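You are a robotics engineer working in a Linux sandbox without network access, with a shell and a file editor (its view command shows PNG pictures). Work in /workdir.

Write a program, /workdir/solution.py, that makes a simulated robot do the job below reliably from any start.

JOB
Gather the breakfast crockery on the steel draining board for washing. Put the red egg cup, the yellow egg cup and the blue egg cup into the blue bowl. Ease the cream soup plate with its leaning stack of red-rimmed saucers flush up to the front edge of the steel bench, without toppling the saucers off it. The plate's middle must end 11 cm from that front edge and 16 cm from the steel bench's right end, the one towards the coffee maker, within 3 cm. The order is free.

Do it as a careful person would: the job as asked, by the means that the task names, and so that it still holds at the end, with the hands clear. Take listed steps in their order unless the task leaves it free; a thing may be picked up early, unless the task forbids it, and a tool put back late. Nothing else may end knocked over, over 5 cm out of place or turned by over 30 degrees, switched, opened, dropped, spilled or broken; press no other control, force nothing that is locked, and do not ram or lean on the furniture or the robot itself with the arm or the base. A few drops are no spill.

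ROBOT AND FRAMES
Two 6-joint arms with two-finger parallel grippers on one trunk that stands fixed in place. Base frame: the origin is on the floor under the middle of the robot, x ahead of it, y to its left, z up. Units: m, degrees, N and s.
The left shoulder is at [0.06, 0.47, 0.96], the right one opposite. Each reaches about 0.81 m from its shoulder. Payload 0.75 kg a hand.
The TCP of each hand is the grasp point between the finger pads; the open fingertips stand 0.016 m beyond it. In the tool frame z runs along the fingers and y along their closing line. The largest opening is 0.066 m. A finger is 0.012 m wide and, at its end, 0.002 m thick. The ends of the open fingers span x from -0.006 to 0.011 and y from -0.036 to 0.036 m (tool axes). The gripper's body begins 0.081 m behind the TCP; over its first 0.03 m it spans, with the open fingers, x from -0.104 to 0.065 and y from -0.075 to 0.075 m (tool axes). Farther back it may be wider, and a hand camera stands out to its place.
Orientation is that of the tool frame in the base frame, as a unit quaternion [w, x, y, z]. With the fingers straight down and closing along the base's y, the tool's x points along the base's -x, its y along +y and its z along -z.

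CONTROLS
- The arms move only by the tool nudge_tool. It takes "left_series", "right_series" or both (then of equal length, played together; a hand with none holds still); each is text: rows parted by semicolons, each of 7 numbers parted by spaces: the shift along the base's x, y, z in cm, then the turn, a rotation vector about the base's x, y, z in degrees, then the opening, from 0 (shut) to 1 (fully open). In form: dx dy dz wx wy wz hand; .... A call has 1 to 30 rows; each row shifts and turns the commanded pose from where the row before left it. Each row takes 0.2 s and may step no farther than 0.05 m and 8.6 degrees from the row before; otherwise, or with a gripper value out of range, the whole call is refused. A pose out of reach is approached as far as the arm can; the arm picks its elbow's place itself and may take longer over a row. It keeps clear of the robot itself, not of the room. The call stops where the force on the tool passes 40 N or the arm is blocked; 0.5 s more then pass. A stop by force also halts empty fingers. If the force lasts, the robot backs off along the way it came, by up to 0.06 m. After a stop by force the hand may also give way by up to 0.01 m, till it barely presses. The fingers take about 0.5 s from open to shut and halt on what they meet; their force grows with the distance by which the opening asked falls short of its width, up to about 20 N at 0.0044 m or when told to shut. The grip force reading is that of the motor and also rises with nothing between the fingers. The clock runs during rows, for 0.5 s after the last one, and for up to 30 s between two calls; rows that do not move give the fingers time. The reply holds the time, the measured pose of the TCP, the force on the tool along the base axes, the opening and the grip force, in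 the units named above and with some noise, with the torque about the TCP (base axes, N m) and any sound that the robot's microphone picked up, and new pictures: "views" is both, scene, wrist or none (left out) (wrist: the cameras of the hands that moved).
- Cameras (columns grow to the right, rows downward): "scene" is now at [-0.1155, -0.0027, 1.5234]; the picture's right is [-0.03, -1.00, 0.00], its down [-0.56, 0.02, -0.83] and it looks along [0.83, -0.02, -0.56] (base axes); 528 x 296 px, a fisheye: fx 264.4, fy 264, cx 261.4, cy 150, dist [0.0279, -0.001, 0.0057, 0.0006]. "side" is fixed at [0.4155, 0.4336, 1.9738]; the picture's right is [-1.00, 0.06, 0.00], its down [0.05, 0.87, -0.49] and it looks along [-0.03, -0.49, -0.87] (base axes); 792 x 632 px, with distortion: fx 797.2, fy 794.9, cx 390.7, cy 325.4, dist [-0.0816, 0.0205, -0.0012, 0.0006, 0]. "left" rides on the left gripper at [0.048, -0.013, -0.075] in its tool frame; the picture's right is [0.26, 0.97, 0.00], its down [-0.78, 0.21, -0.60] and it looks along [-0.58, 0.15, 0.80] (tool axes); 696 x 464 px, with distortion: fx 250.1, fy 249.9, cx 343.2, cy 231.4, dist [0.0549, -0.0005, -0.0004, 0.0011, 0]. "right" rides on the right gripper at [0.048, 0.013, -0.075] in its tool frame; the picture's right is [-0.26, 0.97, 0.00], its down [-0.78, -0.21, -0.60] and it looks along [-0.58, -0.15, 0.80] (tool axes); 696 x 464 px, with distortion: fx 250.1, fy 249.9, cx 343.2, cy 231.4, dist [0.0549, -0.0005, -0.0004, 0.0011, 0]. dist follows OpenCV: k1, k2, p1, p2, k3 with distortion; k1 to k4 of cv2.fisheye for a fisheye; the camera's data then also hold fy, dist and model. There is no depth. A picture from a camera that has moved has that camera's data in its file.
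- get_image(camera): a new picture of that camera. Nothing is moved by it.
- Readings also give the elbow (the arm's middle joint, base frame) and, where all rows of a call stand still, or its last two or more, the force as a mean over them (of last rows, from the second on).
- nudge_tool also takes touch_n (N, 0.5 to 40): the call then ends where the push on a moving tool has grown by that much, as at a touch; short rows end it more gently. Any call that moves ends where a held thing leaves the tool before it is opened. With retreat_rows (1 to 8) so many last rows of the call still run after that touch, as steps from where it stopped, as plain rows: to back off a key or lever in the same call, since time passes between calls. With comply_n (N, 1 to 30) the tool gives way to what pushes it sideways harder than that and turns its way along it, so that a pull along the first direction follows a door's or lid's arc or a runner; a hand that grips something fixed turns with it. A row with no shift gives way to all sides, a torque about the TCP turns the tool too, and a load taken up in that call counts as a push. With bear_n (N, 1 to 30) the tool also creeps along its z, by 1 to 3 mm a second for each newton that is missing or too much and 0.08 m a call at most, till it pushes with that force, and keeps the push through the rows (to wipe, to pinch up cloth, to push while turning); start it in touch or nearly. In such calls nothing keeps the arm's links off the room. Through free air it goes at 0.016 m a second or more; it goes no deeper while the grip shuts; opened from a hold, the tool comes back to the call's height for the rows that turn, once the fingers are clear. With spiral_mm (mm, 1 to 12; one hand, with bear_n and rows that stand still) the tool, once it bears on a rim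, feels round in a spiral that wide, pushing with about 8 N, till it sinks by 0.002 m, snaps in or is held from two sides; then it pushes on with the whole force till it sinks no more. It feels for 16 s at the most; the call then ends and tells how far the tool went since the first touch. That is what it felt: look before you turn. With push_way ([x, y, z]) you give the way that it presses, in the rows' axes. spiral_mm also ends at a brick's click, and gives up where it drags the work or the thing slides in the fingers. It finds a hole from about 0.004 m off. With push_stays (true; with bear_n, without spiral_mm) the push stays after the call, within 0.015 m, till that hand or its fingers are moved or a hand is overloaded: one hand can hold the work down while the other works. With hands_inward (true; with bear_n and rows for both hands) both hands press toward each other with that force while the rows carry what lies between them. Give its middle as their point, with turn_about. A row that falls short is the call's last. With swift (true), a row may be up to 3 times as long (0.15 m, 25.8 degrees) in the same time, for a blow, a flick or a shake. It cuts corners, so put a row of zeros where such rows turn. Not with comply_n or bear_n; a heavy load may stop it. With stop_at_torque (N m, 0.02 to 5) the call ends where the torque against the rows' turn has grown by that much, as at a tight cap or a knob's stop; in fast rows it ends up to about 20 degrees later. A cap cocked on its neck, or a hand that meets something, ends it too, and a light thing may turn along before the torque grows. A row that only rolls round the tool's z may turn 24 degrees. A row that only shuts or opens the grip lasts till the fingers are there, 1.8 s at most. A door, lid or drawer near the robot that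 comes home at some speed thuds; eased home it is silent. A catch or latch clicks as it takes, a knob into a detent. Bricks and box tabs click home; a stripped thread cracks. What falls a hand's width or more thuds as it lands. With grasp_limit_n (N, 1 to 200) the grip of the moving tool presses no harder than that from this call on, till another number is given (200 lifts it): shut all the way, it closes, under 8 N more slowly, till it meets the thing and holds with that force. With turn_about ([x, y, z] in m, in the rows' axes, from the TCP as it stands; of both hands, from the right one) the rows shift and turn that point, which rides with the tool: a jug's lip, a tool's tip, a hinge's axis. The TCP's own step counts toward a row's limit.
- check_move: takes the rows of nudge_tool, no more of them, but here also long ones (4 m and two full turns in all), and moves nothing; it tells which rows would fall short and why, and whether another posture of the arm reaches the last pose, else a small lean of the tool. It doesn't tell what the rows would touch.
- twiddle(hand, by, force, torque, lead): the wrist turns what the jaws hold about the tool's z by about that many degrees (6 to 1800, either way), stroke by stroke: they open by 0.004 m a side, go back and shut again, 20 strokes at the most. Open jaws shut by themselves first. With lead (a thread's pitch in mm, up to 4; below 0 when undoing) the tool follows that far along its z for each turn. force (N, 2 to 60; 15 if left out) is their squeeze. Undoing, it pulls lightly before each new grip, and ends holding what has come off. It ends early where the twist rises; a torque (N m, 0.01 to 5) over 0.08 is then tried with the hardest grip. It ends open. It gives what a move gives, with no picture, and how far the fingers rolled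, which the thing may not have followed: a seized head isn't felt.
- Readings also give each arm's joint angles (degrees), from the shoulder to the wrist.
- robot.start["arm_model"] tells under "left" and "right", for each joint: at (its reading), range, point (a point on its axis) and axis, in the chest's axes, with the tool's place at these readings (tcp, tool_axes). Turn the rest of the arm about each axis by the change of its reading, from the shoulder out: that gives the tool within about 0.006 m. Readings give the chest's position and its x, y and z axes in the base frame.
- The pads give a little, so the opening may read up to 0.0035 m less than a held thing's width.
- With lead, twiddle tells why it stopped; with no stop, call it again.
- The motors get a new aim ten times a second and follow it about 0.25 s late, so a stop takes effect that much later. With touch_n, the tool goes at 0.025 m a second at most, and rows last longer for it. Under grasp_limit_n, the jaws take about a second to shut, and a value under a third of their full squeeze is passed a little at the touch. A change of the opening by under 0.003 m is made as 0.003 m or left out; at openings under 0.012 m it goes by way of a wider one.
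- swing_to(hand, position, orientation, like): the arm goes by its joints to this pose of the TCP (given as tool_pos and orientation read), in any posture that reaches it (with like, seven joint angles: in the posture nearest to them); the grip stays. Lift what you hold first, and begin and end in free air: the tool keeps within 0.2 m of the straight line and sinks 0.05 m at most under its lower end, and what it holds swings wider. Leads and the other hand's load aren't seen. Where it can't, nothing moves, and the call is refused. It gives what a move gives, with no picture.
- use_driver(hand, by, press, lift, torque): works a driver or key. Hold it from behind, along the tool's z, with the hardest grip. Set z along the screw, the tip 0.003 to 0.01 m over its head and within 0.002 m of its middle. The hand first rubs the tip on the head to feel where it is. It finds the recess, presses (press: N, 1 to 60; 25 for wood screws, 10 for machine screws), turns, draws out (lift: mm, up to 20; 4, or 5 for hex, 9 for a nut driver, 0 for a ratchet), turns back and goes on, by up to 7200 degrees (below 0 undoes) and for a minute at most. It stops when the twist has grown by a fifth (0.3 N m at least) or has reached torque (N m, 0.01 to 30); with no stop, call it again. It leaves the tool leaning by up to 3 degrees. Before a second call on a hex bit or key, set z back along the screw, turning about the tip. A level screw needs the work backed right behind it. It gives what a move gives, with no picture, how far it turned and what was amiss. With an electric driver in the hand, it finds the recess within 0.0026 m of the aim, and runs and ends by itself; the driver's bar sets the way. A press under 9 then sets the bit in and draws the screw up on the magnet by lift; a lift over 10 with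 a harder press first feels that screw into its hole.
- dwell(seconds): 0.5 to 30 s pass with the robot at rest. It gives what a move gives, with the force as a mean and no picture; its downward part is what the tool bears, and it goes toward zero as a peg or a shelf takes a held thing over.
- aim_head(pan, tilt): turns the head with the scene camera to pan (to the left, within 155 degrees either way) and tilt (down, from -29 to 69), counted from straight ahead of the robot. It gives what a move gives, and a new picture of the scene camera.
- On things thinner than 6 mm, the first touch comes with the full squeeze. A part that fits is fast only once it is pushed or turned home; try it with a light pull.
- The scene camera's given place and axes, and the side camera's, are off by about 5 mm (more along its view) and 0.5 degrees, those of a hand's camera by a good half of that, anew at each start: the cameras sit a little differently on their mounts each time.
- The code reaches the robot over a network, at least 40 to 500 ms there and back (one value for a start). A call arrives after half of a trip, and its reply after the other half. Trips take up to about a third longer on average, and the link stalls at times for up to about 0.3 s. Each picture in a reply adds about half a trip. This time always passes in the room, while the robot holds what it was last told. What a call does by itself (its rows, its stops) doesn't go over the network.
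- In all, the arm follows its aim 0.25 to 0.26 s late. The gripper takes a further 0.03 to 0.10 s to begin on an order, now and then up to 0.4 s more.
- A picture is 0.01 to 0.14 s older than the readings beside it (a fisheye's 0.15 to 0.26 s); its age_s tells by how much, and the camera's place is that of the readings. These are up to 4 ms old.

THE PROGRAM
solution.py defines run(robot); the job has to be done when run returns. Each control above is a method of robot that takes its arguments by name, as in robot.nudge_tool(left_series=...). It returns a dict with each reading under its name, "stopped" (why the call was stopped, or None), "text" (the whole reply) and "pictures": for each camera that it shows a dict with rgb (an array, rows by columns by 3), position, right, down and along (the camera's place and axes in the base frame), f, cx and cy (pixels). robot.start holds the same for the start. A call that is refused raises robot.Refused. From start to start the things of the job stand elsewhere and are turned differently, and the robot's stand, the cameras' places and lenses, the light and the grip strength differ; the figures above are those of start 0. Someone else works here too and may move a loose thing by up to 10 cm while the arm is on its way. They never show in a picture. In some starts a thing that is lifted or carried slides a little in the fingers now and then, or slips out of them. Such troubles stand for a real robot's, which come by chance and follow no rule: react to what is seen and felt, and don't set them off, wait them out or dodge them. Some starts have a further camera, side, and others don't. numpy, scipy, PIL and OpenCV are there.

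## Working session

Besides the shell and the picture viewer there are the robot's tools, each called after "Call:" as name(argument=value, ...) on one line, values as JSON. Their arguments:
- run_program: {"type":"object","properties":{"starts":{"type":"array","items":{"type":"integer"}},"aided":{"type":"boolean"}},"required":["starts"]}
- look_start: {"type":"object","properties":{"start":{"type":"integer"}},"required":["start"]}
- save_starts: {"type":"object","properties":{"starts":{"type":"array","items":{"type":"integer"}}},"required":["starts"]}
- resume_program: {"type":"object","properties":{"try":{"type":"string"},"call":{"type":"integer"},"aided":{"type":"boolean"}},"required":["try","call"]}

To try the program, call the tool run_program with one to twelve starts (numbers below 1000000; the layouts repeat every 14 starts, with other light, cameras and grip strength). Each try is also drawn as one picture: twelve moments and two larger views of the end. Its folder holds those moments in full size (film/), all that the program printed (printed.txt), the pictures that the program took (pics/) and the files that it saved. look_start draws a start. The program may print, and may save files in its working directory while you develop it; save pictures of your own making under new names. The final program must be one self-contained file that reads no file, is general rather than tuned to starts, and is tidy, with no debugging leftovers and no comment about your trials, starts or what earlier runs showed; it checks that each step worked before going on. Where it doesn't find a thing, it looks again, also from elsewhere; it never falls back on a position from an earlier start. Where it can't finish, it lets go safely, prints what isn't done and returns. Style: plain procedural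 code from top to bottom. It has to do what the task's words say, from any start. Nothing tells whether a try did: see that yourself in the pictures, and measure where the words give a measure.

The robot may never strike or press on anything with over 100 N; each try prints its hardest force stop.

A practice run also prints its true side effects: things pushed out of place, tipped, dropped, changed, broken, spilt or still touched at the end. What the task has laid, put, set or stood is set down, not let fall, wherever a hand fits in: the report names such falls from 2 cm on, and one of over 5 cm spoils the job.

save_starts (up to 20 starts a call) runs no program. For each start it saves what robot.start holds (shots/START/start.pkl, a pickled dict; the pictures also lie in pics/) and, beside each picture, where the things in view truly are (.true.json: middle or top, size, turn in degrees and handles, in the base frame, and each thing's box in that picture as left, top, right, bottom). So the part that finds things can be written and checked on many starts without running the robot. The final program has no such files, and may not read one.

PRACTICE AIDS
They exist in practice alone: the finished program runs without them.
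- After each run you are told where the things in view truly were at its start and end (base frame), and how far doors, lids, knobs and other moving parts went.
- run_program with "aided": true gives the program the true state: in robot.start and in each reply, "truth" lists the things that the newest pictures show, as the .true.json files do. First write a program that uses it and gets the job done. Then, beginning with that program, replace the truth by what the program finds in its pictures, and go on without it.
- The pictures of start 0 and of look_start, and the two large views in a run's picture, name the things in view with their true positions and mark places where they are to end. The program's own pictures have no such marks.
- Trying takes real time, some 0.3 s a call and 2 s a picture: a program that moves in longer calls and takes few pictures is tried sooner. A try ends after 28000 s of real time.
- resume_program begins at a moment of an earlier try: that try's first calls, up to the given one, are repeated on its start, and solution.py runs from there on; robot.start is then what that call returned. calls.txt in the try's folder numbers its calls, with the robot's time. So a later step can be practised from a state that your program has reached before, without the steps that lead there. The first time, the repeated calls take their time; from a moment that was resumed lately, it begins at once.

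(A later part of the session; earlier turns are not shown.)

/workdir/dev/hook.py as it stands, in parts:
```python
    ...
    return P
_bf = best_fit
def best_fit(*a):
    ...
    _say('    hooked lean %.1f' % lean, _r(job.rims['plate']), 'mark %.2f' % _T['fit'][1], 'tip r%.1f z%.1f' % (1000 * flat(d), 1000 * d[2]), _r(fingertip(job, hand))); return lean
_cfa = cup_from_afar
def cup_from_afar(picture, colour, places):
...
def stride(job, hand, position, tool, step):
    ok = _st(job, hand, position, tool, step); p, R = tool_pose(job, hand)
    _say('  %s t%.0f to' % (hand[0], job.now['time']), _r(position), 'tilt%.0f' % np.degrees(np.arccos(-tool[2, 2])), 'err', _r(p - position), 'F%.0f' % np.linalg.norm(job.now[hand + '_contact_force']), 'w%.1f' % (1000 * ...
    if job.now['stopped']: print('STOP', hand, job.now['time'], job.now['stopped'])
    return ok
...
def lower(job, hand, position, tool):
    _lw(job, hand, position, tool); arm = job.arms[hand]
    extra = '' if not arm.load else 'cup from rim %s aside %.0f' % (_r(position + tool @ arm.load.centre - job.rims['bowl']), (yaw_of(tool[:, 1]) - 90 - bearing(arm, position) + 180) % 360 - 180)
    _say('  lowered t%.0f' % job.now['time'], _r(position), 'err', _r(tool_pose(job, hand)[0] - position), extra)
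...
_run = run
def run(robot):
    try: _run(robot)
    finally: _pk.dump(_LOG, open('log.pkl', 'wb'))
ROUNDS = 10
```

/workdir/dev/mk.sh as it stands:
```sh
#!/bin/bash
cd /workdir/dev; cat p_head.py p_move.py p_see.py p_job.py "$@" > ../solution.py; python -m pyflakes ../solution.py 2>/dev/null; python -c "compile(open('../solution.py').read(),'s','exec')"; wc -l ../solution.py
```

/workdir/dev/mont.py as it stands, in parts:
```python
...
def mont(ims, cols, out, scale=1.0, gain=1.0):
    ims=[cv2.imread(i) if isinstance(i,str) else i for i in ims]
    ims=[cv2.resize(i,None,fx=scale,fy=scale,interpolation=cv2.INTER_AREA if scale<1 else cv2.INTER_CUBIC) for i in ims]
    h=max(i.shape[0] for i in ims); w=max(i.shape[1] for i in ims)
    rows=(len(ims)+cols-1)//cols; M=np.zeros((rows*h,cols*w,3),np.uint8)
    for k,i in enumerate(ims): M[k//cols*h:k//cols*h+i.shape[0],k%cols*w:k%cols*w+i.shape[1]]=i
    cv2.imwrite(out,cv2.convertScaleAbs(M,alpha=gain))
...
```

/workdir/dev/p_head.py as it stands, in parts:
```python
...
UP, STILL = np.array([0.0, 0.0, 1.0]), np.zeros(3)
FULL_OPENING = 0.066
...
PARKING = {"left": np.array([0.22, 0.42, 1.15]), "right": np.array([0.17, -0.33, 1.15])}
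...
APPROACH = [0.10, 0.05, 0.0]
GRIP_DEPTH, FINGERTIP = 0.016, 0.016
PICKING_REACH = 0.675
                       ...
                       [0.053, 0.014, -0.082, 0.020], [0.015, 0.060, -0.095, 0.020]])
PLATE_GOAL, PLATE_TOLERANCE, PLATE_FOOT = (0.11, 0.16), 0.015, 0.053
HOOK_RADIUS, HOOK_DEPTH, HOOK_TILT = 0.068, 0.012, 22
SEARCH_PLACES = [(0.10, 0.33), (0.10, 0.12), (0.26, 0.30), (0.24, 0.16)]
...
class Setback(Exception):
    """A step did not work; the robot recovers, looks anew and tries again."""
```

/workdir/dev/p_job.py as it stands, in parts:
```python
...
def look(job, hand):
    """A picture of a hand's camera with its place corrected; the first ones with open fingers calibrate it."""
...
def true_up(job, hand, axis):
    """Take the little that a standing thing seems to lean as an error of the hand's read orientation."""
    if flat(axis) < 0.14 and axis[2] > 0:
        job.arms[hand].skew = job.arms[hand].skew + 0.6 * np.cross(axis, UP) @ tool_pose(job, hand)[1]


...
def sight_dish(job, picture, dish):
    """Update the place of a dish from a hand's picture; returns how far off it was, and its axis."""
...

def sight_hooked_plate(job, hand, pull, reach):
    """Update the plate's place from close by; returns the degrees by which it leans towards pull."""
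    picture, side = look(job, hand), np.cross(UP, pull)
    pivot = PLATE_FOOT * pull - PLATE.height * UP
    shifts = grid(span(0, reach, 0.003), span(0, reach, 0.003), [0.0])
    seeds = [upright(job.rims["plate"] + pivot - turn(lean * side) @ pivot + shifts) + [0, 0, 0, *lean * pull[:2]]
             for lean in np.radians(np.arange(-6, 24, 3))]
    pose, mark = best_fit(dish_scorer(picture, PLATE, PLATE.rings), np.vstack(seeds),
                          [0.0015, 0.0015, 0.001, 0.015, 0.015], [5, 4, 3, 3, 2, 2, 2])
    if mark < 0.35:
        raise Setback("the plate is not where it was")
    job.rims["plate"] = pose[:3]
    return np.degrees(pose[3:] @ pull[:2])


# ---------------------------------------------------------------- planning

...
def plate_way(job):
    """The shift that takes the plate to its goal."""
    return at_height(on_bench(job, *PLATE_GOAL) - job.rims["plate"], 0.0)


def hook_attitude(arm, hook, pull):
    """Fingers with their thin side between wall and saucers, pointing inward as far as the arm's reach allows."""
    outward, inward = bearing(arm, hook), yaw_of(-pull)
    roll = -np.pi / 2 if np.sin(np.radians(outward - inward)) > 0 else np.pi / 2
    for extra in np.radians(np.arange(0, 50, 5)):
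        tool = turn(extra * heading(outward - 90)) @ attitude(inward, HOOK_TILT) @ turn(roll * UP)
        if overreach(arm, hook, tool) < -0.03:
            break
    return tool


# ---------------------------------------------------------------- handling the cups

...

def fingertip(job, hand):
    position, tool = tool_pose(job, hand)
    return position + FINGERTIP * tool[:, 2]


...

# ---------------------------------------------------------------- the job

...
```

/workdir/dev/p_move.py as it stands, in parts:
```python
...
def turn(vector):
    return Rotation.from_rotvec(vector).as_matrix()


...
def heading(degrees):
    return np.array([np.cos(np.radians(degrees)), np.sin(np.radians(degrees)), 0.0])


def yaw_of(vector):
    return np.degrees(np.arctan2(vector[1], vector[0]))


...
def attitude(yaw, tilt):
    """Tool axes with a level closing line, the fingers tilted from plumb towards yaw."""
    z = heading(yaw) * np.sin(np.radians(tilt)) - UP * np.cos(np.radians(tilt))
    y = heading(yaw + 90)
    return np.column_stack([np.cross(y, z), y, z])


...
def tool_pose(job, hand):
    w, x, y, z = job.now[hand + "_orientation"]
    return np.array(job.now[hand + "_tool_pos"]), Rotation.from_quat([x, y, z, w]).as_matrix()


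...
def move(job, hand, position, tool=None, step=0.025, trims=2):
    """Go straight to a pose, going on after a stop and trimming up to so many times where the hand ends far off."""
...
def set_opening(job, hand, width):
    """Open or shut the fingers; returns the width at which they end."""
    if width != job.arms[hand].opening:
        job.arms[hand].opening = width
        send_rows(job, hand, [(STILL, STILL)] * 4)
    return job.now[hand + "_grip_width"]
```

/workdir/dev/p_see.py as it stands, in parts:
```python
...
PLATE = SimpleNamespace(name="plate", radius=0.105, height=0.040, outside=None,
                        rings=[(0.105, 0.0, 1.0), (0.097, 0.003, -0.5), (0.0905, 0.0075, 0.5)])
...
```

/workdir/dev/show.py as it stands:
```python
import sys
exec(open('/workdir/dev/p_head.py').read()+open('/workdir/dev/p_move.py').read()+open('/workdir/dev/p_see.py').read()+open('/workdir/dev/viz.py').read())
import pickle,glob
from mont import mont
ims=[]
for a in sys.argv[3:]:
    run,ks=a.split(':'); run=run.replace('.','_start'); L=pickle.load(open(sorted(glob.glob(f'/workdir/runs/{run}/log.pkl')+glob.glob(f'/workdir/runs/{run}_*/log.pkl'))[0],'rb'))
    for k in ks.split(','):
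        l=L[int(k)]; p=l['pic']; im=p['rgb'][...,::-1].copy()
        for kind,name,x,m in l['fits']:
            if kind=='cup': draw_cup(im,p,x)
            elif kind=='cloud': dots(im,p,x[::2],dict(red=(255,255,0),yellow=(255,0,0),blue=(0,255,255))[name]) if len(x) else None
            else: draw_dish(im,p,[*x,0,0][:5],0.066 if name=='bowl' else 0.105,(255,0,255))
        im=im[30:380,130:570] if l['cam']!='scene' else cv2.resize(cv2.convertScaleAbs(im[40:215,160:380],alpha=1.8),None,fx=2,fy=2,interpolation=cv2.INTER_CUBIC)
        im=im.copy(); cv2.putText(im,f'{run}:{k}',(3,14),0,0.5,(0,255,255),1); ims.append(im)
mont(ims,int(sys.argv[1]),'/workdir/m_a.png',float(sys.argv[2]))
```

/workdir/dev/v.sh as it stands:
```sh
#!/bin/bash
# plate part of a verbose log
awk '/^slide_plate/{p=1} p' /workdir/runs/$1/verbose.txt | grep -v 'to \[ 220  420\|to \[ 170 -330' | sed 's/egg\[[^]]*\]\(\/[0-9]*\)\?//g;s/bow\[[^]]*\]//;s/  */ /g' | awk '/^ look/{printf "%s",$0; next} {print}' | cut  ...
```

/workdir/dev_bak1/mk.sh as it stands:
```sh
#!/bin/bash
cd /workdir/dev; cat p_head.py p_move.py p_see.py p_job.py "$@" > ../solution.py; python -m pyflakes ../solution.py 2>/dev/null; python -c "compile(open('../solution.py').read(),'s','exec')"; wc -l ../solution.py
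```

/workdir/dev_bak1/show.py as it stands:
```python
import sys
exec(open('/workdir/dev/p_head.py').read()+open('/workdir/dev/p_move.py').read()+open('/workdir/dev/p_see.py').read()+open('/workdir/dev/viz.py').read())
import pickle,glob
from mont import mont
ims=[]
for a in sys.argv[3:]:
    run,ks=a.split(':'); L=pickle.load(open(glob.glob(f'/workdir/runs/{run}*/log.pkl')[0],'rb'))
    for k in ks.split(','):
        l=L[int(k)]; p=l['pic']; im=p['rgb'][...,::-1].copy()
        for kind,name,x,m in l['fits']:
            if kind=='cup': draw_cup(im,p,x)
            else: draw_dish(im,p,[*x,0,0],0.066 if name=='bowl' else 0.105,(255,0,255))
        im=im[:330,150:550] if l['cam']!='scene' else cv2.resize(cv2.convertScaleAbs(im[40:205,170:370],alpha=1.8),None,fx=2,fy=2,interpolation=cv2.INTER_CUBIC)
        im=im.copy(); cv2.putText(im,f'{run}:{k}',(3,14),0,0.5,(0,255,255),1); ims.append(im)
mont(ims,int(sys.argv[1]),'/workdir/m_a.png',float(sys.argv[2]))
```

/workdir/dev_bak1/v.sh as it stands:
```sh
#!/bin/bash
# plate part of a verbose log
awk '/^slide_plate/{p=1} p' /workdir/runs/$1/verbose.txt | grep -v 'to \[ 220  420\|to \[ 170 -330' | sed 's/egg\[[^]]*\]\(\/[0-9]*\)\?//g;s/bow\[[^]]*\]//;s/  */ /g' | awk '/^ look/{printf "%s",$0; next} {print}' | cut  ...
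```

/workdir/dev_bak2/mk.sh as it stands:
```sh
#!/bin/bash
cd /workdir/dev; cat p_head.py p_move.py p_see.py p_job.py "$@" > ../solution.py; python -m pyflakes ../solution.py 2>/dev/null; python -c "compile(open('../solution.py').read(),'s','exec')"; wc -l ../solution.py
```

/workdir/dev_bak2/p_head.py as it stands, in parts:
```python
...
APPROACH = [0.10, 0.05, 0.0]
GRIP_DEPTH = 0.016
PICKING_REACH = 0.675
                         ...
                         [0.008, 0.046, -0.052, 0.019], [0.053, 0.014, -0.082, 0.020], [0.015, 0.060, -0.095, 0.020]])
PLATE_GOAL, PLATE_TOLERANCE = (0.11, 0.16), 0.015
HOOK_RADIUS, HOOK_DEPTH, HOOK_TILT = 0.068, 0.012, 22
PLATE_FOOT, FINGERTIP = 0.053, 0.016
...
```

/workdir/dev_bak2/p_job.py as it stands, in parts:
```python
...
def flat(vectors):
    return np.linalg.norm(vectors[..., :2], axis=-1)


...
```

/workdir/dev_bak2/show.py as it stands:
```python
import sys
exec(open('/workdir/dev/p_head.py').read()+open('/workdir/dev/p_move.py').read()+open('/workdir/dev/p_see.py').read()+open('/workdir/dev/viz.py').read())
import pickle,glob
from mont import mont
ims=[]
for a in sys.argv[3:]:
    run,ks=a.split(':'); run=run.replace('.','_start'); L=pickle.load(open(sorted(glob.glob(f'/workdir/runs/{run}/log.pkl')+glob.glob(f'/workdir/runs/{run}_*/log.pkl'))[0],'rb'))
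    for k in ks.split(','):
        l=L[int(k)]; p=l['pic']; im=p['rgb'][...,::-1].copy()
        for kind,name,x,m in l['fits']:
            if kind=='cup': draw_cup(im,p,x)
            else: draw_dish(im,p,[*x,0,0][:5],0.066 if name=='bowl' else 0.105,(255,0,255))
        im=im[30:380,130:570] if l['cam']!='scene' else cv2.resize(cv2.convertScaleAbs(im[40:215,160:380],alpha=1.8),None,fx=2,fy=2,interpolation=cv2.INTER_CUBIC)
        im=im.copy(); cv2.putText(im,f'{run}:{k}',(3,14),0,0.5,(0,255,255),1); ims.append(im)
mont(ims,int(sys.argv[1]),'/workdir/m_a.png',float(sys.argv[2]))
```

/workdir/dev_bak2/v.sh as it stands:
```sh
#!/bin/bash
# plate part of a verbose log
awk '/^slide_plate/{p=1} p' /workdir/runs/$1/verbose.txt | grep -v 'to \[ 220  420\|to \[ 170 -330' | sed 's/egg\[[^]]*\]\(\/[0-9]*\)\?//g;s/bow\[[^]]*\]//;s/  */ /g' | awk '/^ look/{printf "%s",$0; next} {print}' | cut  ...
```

```bash
cd /workdir/dev; for s in 2 6 4; do echo == $s; awk '/^slide_plate/{exit} 1' ../runs/011_start$s/verbose.txt | grep -v 'to \[ 220  420\|to \[ 170 -330' | grep 'lowered\|patch\|!!\|_cup\|set_\|camera' | sed 's/  */ /g;s/\[ /[/g' | cut -c1-120 | head -48; done; python show.py 3 1 011.2:7,15,30 011.4:0 >/dev/null 2>&1; grep -n -B3 patch ../runs/011_start[246]/verbose.txt | grep look | sed 's/ egg.*//'
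```

```text
== 2
pick_cup left yellow 25
 camera left [-1 4 -5] skew [0. 0. 0.]
 camera left [-1 3 -4] skew [1. 0. -0.]
 lowered t18 [279 -36 937] err [0 2 -2] 
set_in_bowl left
 lowered t34 [533 67 946] err [-2 2 0] cup from rim [16 -4 -31] aside -0
 camera left [0 3 -2] skew [1. -2. -0.]
 patch yellow 114 [11 -1]
pick_cup left red 25
 camera left [0 4 -4] skew [1. -2. -0.]
 camera left [-1 4 -4] skew [1. -0. -1.]
 lowered t76 [357 3 938] err [0 -2 1] 
set_in_bowl left
 lowered t92 [489 95 972] err [-1 0 0] cup from rim [-26 26 -7] aside 1
 patch red 125 [-20 17]
 patch yellow 120 [22 -6]
pick_cup right blue 20
 camera right [2 -3 -3] skew [0. 0. 0.]
 camera right [2 -2 -3] skew [-0. -1. 0.]
 camera right [3 -1 -3] skew [-0. -1. 0.]
 camera right [1 -2 -3] skew [-1. -1. 0.]
 lowered t140 [393 -253 936] err [3 4 -1] 
set_on_bench right
 lowered t153 [312 -3 933] err [-2 -1 1] cup from rim [-210 -79 -45] aside 0
pick_cup left blue 25
 lowered t175 [307 1 937] err [-1 -1 -1] 
set_in_bowl left
 lowered t192 [492 38 979] err [1 2 -1] cup from rim [-24 -32 1] aside 4
 patch red 118 [-19 19]
 patch yellow 110 [26 -3]
 patch blue 113 [-20 -33]
== 6
pick_cup left red 35
 camera left [0 -2 -1] skew [0. 0. 0.]
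 camera left [-1 -2 -1] skew [-2. 1. 1.]
 lowered t23 [430 32 939] err [1 -4 -1] 
set_in_bowl left
 lowered t34 [604 15 958] err [-1 2 -1] cup from rim [16 -4 -20] aside -0
 camera left [1 -3 -1] skew [-4. 0. 3.]
 patch red 128 [11 -2]
pick_cup left yellow 35
 camera left [0 -2 0] skew [-4. 0. 3.]
 camera left [-1 -2 0] skew [-4. 1. 3.]
 lowered t81 [500 -53 936] err [1 1 -2] 
set_in_bowl left
 lowered t95 [563 40 967] err [-3 1 0] cup from rim [-30 20 -8] aside 0
 patch red 116 [17 -8]
 patch yellow 146 [-25 9]
pick_cup right blue 20
 camera right [-4 -1 -3] skew [0. 0. 0.]
 camera right [-5 -2 -2] skew [1. 0. -0.]
 lowered t129 [414 -162 939] err [-1 2 1] 
set_on_bench right
 lowered t142 [415 -4 936] err [1 1 4] cup from rim [-175 -23 -44] aside 0
pick_cup left blue 35
 lowered t163 [418 5 938] err [0 -2 1] 
set_in_bowl left
 lowered t179 [600 59 982] err [0 -2 0] cup from rim [16 38 2] aside -3
 patch red 109 [14 -11]
 patch yellow 148 [-30 10]
 patch blue 154 [21 43]
== 4
pick_cup left red 35
 camera left [-3 1 -1] skew [0. 0. 0.]
 camera left [-4 1 -1] skew [-1. 2. 0.]
 camera left [-4 1 0] skew [-1. 2. 1.]
 camera left [-4 1 0] skew [-1. 2. 1.]
 lowered t31 [435 45 940] err [-1 0 1] 
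set_in_bowl left
 lowered t46 [656 74 956] err [-1 -1 -3] cup from rim [16 -2 -27] aside -0
 camera left [-3 0 0] skew [-1. 1. 1.]
 patch red 175 [8 -3]
pick_cup left yellow 35
 lowered t80 [378 -44 938] err [1 -2 -2] 
set_in_bowl left
 lowered t97 [618 101 974] err [0 3 1] cup from rim [-28 26 -6] aside -0
 patch red 123 [20 -12]
 patch yellow 156 [-18 11]
pick_cup right blue 20
 camera right [-1 -1 3] skew [0. 0. 0.]
 camera right [-2 -3 2] skew [-0. 1. 0.]
 lowered t137 [427 -249 939] err [2 5 1] 
 lowered t139 [427 -249 940] err [-3 1 -4] 
set_on_bench right
 lowered t154 [410 4 947] err [1 0 6] cup from rim [-238 -76 -44] aside 0
pick_cup left blue 35
 lowered t179 [409 -1 938] err [1 -4 1] 
set_in_bowl left
 lowered t194 [618 43 987] err [1 2 -2] cup from rim [-22 -36 6] aside 4
 patch red 144 [11 -7]
 patch yellow 171 [-15 16]
 patch blue 168 [-19 -40]
../runs/011_start4/verbose.txt-148-  look 31 left
```

```bash
cd /workdir/dev; python - <<'E'
j=open('p_job.py').read()
a=j.index('def sight_hooked_plate'); b=j.index('# ---------------------------------------------------------------- planning')
j=j[:a]+j[b:]
a=j.index('def hook_attitude'); b=j.index('# ---------------------------------------------------------------- handling the cups')
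j=j[:a]+j[b:]
a=j.index('def fingertip'); b=j.index('# ---------------------------------------------------------------- the job')
j=j[:a]+'''def pinch_plate(job, hand, yaw):
    """Take the plate's near rim between the fingers, one above it and one below, looking twice on the way."""
    tool, ahead = attitude(yaw, PINCH_TILT) @ turn(-np.pi / 2 * UP), heading(yaw)
    set_opening(job, hand, FULL_OPENING)
    for standoff, leeway in ((0.10 * UP - 0.05 * ahead + 0.03 * tool[:, 0], 0.04), (0.04 * (UP - ahead), 0.015)):
        move(job, hand, job.rims["plate"] - PINCH_RADIUS * ahead + standoff, tool)
        off, axis = sight_dish(job, look(job, hand), PLATE)
        if off > leeway:
            raise Setback("the plate has been moved")
        true_up(job, hand, axis)
    set_opening(job, hand, PINCH_OPENING)
    lower(job, hand, job.rims["plate"] - PINCH_RADIUS * ahead, tool)
    if not 0.001 < set_opening(job, hand, 0.0) < 0.02:
        release_plate(job, hand)
        raise Setback("the fingers missed the plate's rim")


def release_plate(job, hand):
    set_opening(job, hand, PINCH_OPENING)
    position, tool = tool_pose(job, hand)
    move(job, hand, position - 0.045 * tool[:, 2], step=0.008, trims=0)


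def slide_plate(job):
    """Draw the plate by its rim along the board to its goal, in short pulls that keep it level."""
    hand, way = "right", plate_way(job)
    pinch_plate(job, hand, np.clip(yaw_of(-way), -30, 15) if way[0] < -0.03 else 0.0)
    start, tool = tool_pose(job, hand)
    pulls = int(flat(way) // 0.035) + 1
    try:
        for share in np.arange(1, pulls + 1) / pulls:
            move(job, hand, start + share * way + 0.003 * UP, tool, step=0.004, trims=0)
            if job.now[hand + "_grip_width"] < 0.001:
                raise Setback("the plate's rim slipped out of the fingers")
        lower(job, hand, start + way, tool)
    finally:
        release_plate(job, hand)


'''+j[b:]
open('p_job.py','w').write(j)
h=open('p_head.py').read()
h=h.replace("GRIP_DEPTH, FINGERTIP = 0.016, 0.016","GRIP_DEPTH = 0.016")
h=h.replace("PLATE_GOAL, PLATE_TOLERANCE, PLATE_FOOT = (0.11, 0.16), 0.015, 0.053\nHOOK_RADIUS, HOOK_DEPTH, HOOK_TILT = 0.068, 0.012, 22","PLATE_GOAL, PLATE_TOLERANCE = (0.11, 0.16), 0.015\nPINCH_RADIUS, PINCH_TILT, PINCH_OPENING = 0.100, 55, 0.044")
open('p_head.py','w').write(h)
k=open('hook.py').read()
a=k.index('_bf = best_fit'); b=k.index('_cfa = cup_from_afar')
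k=k[:a]+k[b:]
k=k.replace("    if job.now['stopped']: print(","    if _T.get('spy') and hand == 'right' and job.arms[hand].opening == 0 and not job.arms[hand].load: look(job, hand)\n    if job.now['stopped']: print(")
k+="_T['spy'] = True\n"
open('hook.py','w').write(k)
E
./mk.sh hook.py; for s in 2 4 6; do grep -n aim_head ../runs/011_start$s/calls.txt | cut -c1-80; done
```

```text
1064 ../solution.py
3:3 6.4 s aim_head
28:28 61.5 s aim_head
56:56 118.8 s aim_head
81:81 162.9 s aim_head
107:107 219.4 s aim_head
139:139 267.5 s aim_head
170:170 313.7 s aim_head
3:3 8.7 s aim_head
35:35 63.5 s aim_head
65:65 123.6 s aim_head
89:89 163.8 s aim_head
116:116 216.1 s aim_head
146:146 259.4 s aim_head
177:177 304.0 s aim_head
208:208 348.1 s aim_head
3:3 8.0 s aim_head
31:31 58.0 s aim_head
68:68 120.4 s aim_head
88:88 151.8 s aim_head
117:117 203.6 s aim_head
147:147 240.7 s aim_head
180:180 282.3 s aim_head
208:208 317.7 s aim_head
```

Call:
resume_program(try="011_start2", call=106, aided=true)

```text
start 2: the program crashed; ended at 218 s after 0 calls; force stops 0; side effects: none; picture: runs/012_start2/film.png
truly, at the start (base frame, m): egg cup middle [0.305, -0.252, 0.92], turned -79.0 degrees; bowl middle [0.515, 0.069, 0.932], turned -11.0 degrees; egg cup middle [0.357, 0.001, 0.92], turned 97.0 degrees; egg cup middle [0.279, -0.037, 0.92], turned 149.0 degrees; soup plate middle [0.5, -0.15, 0.92], turned -90.0 degrees; steel draining board top [0.45, -0.08, 0.9], turned -90.0 degrees; coffee maker switch middle [0.424, -0.386, 1.01], turned to -0.0 degrees (shut 0.0, open 24.0); saucer middle [0.505, -0.161, 0.925], turned -90.0 degrees; saucer middle [0.5, -0.156, 0.916], turned -90.0 degrees; coffee maker middle [0.404, -0.505, 1.076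], turned -136.0 degrees; small jar middle [0.33, -0.378, 0.851], turned -90.0 degrees; pull-out bread board middle [0.491, -0.096, 0.836], slid to 0.0 (shut 0.0, open 0.32); coffee maker water arm with the filter lid middle [0.365, -0.55, 1.228], turned to 0.0 degrees (shut 0.0, open 75.0); filter holder middle [0.344, -0.571, 1.15], turned -116.0 degrees; coffee maker tank lid middle [0.526, -0.488, 1.274], turned to 100.0 degrees (shut 0.0, open 105.0); tap spout middle [0.694, 0.367, 1.187], turned to 18.0 degrees (shut -50.0, open 50.0)
truly, at the end (base frame, m): egg cup middle [0.491, 0.036, 0.945], turned -9.0 degrees; bowl middle [0.508, 0.062, 0.932], turned -10.0 degrees; egg cup middle [0.491, 0.081, 0.939], turned 128.0 degrees; egg cup middle [0.525, 0.06, 0.927], turned 174.0 degrees; soup plate middle [0.5, -0.15, 0.92], turned -90.0 degrees; steel draining board top [0.45, -0.08, 0.9], turned -90.0 degrees; filter holder middle [0.344, -0.571, 1.15], turned -116.0 degrees; coffee maker switch middle [0.424, -0.386, 1.01], turned to -0.0 degrees (shut 0.0, open 24.0); coffee maker water arm with the filter lid middle [0.365, -0.55, 1.228], turned to 0.0 degrees (shut 0.0, open 75.0); coffee jug middle [0.346, -0.578, 1.024], turned -104.0 degrees; coffee maker middle [0.404, -0.505, 1.076], turned -136.0 degrees; small jar middle [0.33, -0.378, 0.851], turned -90.0 degrees; coffee maker tank lid middle [0.526, -0.488, 1.274], turned to 100.0 degrees (shut 0.0, open 105.0); dishwasher power button middle [0.246, -0.383, 0.757], slid to -0.0 (shut 0.0, open 0.004); dishwasher start button middle [0.246, -0.455, 0.757], slid to -0.0 (shut 0.0, open 0.004); kettle switch middle [0.318, -0.482, 1.536], turned to 0.0 degrees (shut 0.0, open 14.0)
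truly, parts that move: coffee maker switch turns from 0 (shut) to 24 (open) degrees: -0 at the start, -0 to -0 on the way, -0 at the end; pull-out bread board slides from 0 (shut) to 320 (open) mm: 0 at the start, 0 to 0 on the way, 0 at the end; coffee maker water arm with the filter lid turns from 0 (shut) to 75 (open) degrees: 0 at the start, 0 to 0 on the way, 0 at the end; coffee maker tank lid turns from 0 (shut) to 105 (open) degrees: 100 at the start, 100 to 100 on the way, 100 at the end; tap spout turns from -50 (shut) to 50 (open) degrees: 18 at the start, 18 to 18 on the way, 18 at the end; dishwasher power button slides from 0 (shut) to 4 (open) mm: -0 at the start, -0 to -0 on the way, -0 at the end; dishwasher start button slides from 0 (shut) to 4 (open) mm: -0 at the start, -0 to -0 on the way, -0 at the end; top sink bench drawer slides from 0 (shut) to 380 (open) mm: 0 at the start, 0 to 0 on the way, 0 at the end
Traceback (most recent call last):
  File "solution.py", line 1061, in run
    try: _run(robot)
         ~~~~^^^^^^^
  File "solution.py", line 965, in run
    job = SimpleNamespace(robot=robot, now=robot.start, arms={hand: read_arm(robot.start, hand) for hand in PARKING},
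                                                                    ~~~~~~~~^^^^^^^^^^^^^^^^^^^
  File "solution.py", line 74, in read_arm
    backdrops=[start["pictures"][hand]["rgb"]], camera_offset=np.zeros(3), skew=np.zeros(3))
               ~~~~~~~~~~~~~~~~~^^^^^^
KeyError: 'left'
```

```bash
cd /workdir/dev; python - <<'E'
k=open('hook.py').read()
k=k.replace("""def run(robot):
    try:""","""def run(robot):
    if robot.start['time'] > 1:
        robot.start['pictures'] = {h: robot.get_image(camera=h)['pictures'][h] for h in PARKING}
    try:""")
open('hook.py','w').write(k)
E
./mk.sh hook.py; wc -l p_*.py
```

```text
1066 ../solution.py
   31 p_head.py
  479 p_job.py
  168 p_move.py
  316 p_see.py
  994 total
```

Call:
resume_program(try="011_start2", call=106, aided=true)

```text
start 2: the program ran to its end; ended at 306 s after 47 calls; force stops 0; side effects: none; picture: runs/013_start2/film.png
truly, at the start (base frame, m): egg cup middle [0.305, -0.252, 0.92], turned -79.0 degrees; bowl middle [0.515, 0.069, 0.932], turned -11.0 degrees; egg cup middle [0.357, 0.001, 0.92], turned 97.0 degrees; egg cup middle [0.279, -0.037, 0.92], turned 149.0 degrees; soup plate middle [0.5, -0.15, 0.92], turned -90.0 degrees; steel draining board top [0.45, -0.08, 0.9], turned -90.0 degrees; coffee maker switch middle [0.424, -0.386, 1.01], turned to -0.0 degrees (shut 0.0, open 24.0); saucer middle [0.505, -0.161, 0.925], turned -90.0 degrees; saucer middle [0.5, -0.156, 0.916], turned -90.0 degrees; coffee maker middle [0.404, -0.505, 1.076], turned -136.0 degrees; small jar middle [0.33, -0.378, 0.851], turned -90.0 degrees; pull-out bread board middle [0.491, -0.096, 0.836], slid to 0.0 (shut 0.0, open 0.32); coffee maker water arm with the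 filter lid middle [0.365, -0.55, 1.228], turned to 0.0 degrees (shut 0.0, open 75.0); filter holder middle [0.344, -0.571, 1.15], turned -116.0 degrees; coffee maker tank lid middle [0.526, -0.488, 1.274], turned to 100.0 degrees (shut 0.0, open 105.0); tap spout middle [0.694, 0.367, 1.187], turned to 18.0 degrees (shut -50.0, open 50.0)
truly, at the end (base frame, m): egg cup middle [0.491, 0.036, 0.945], turned -9.0 degrees; bowl middle [0.508, 0.062, 0.932], turned -10.0 degrees; egg cup middle [0.491, 0.081, 0.939], turned 128.0 degrees; egg cup middle [0.525, 0.06, 0.927], turned 174.0 degrees; soup plate middle [0.346, -0.141, 0.92], turned -93.0 degrees; steel draining board top [0.45, -0.08, 0.9], turned -90.0 degrees; filter holder middle [0.344, -0.571, 1.15], turned -116.0 degrees; coffee maker switch middle [0.424, -0.386, 1.01], turned to -0.0 degrees (shut 0.0, open 24.0); coffee maker water arm with the filter lid middle [0.365, -0.55, 1.228], turned to 0.0 degrees (shut 0.0, open 75.0); coffee jug middle [0.346, -0.578, 1.024], turned -104.0 degrees; coffee maker middle [0.404, -0.505, 1.076], turned -136.0 degrees; saucer middle [0.356, -0.146, 0.925], turned -86.0 degrees; small jar middle [0.33, -0.378, 0.851], turned -90.0 degrees; saucer middle [0.352, -0.142, 0.916], turned -87.0 degrees; coffee maker tank lid middle [0.526, -0.488, 1.274], turned to 100.0 degrees (shut 0.0, open 105.0); dishwasher power button middle [0.246, -0.383, 0.757], slid to -0.0 (shut 0.0, open 0.004)
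truly, parts that move: coffee maker switch turns from 0 (shut) to 24 (open) degrees: -0 at the start, -0 to -0 on the way, -0 at the end; pull-out bread board slides from 0 (shut) to 320 (open) mm: 0 at the start, 0 to 0 on the way, 0 at the end; coffee maker water arm with the filter lid turns from 0 (shut) to 75 (open) degrees: 0 at the start, 0 to 0 on the way, 0 at the end; coffee maker tank lid turns from 0 (shut) to 105 (open) degrees: 100 at the start, 100 to 100 on the way, 100 at the end; tap spout turns from -50 (shut) to 50 (open) degrees: 18 at the start, 18 to 18 on the way, 18 at the end; dishwasher power button slides from 0 (shut) to 4 (open) mm: -0 at the start, -0 to -0 on the way, -0 at the end; dishwasher start button slides from 0 (shut) to 4 (open) mm: -0 at the start, -0 to -0 on the way, -0 at the end; kettle switch turns from 0 (shut) to 14 (open) degrees: 0 at the start, 0 to 0 on the way, 0 at the end
Done.
```

```bash
cd /workdir; dev/v.sh 013_start2 | head -60
```

```text
slide_plate
 r t258 to [ 348 -162 1040] tilt55 err [-1 -1 -8] F6 w66.1 
 look 4 right sou[ 500 -150 920] sau[ 505 -161 925]/2 sau[ 500 -156 916] camera right [ 4 -2 -3] skew [0. 0. 0.]
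 dish plate [ 503 -164 937] [0. 2.] 1.38 err [ 3 -14 -3]
 r t260 to [ 364 -153 977] tilt55 err [ 0 -2 -5] F6 w66.1 
 look 5 right sou[ 500 -150 920] sau[ 500 -156 916] sau[ 505 -161 925]/2 camera right [ 4 -2 -3] skew [-0. -1. 1.]
 dish plate [ 502 -163 941] [-0. 0.] 1.13 err [ 2 -13 1]
 r t265 to [ 403 -155 951] tilt55 err [-4 -2 -6] F12 w43.9 
 lowered t270 [ 403 -155 941] err [-1 0 -1] 
 r t274 to [ 374 -153 946] tilt56 err [-2 -3 -2] F15 w2.3 
 look 6 right sou[ 467 -152 920] sau[ 467 -158 916] sau[ 472 -163 925]/2 r t277 to [ 343 -151 946] tilt56 err [-2 -4 -2] F15 w2.3 
 look 7 right sou[ 437 -152 920] sau[ 439 -156 916] sau[ 444 -161 925]/2 r t280 to [ 313 -148 946] tilt56 err [ 0 -3 -2] F15 w2.3 
 look 8 right sou[ 409 -149 920] sau[ 412 -152 917] sau[ 417 -157 925]/2 r t284 to [ 283 -146 946] tilt56 err [-1 -4 -2] F12 w2.3 
 look 9 right sou[ 377 -147 920] sau[ 382 -149 917] sau[ 387 -154 925]/2 r t287 to [ 252 -143 946] tilt56 err [-1 -1 -1] F10 w2.3 
 look 10 right sou[ 347 -142 921]/1 sau[ 353 -144 917]/1 sau[ 357 -148 925]/1 r t288 to [ 252 -143 945] tilt56 err [-2 0 1] F8 w2.3 
 look 11 right sou[ 346 -141 921]/1 sau[ 352 -143 918]/1 sau[ 357 -147 926]/1 lowered t292 [ 252 -143 943] err [-2 1 3] 
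 r t297 to [ 214 -139 971] tilt55 err [0 0 2] F9 w44.3 
 r t299 to [ 209 -148 1025] tilt56 err [0 2 2] F9 w44.3 
 look 12 scene sou[ 346 -141 920] sau[ 356 -146 925]/2 sau[ 352 -142 916] scene True [ 241 -293] {'plate': [349, -136], 'bowl': [515, 68]} [0.08, 0.25
```

```bash
cd /workdir/dev; cat mont.py | head -20; ls ../runs/013_start2/film; python - <<'E'
import pickle,cv2,numpy as np
from mont import mont
L=pickle.load(open('../runs/013_start2/log.pkl','rb'))
ims=[L[k]['pic']['rgb'][...,::-1].copy() for k in (4,5,6,10)]
mont(ims,2,'/workdir/m_a.png',0.8)
E
```

```text
import sys, cv2, numpy as np
def mont(ims, cols, out, scale=1.0, gain=1.0):
    ims=[cv2.imread(i) if isinstance(i,str) else i for i in ims]
    ims=[cv2.resize(i,None,fx=scale,fy=scale,interpolation=cv2.INTER_AREA if scale<1 else cv2.INTER_CUBIC) for i in ims]
    h=max(i.shape[0] for i in ims); w=max(i.shape[1] for i in ims)
    rows=(len(ims)+cols-1)//cols; M=np.zeros((rows*h,cols*w,3),np.uint8)
    for k,i in enumerate(ims): M[k//cols*h:k//cols*h+i.shape[0],k%cols*w:k%cols*w+i.shape[1]]=i
    cv2.imwrite(out,cv2.convertScaleAbs(M,alpha=gain))
if __name__=='__main__':
    mont(sys.argv[4:],int(sys.argv[1]),'/workdir/m_a.png',float(sys.argv[2]),float(sys.argv[3]))
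00_213s.png
01_221s.png
02_224s.png
03_224s.png
04_227s.png
05_228s.png
06_254s.png
07_268s.png
08_284s.png
09_299s.png
10_305s.png
11_306s.png
```

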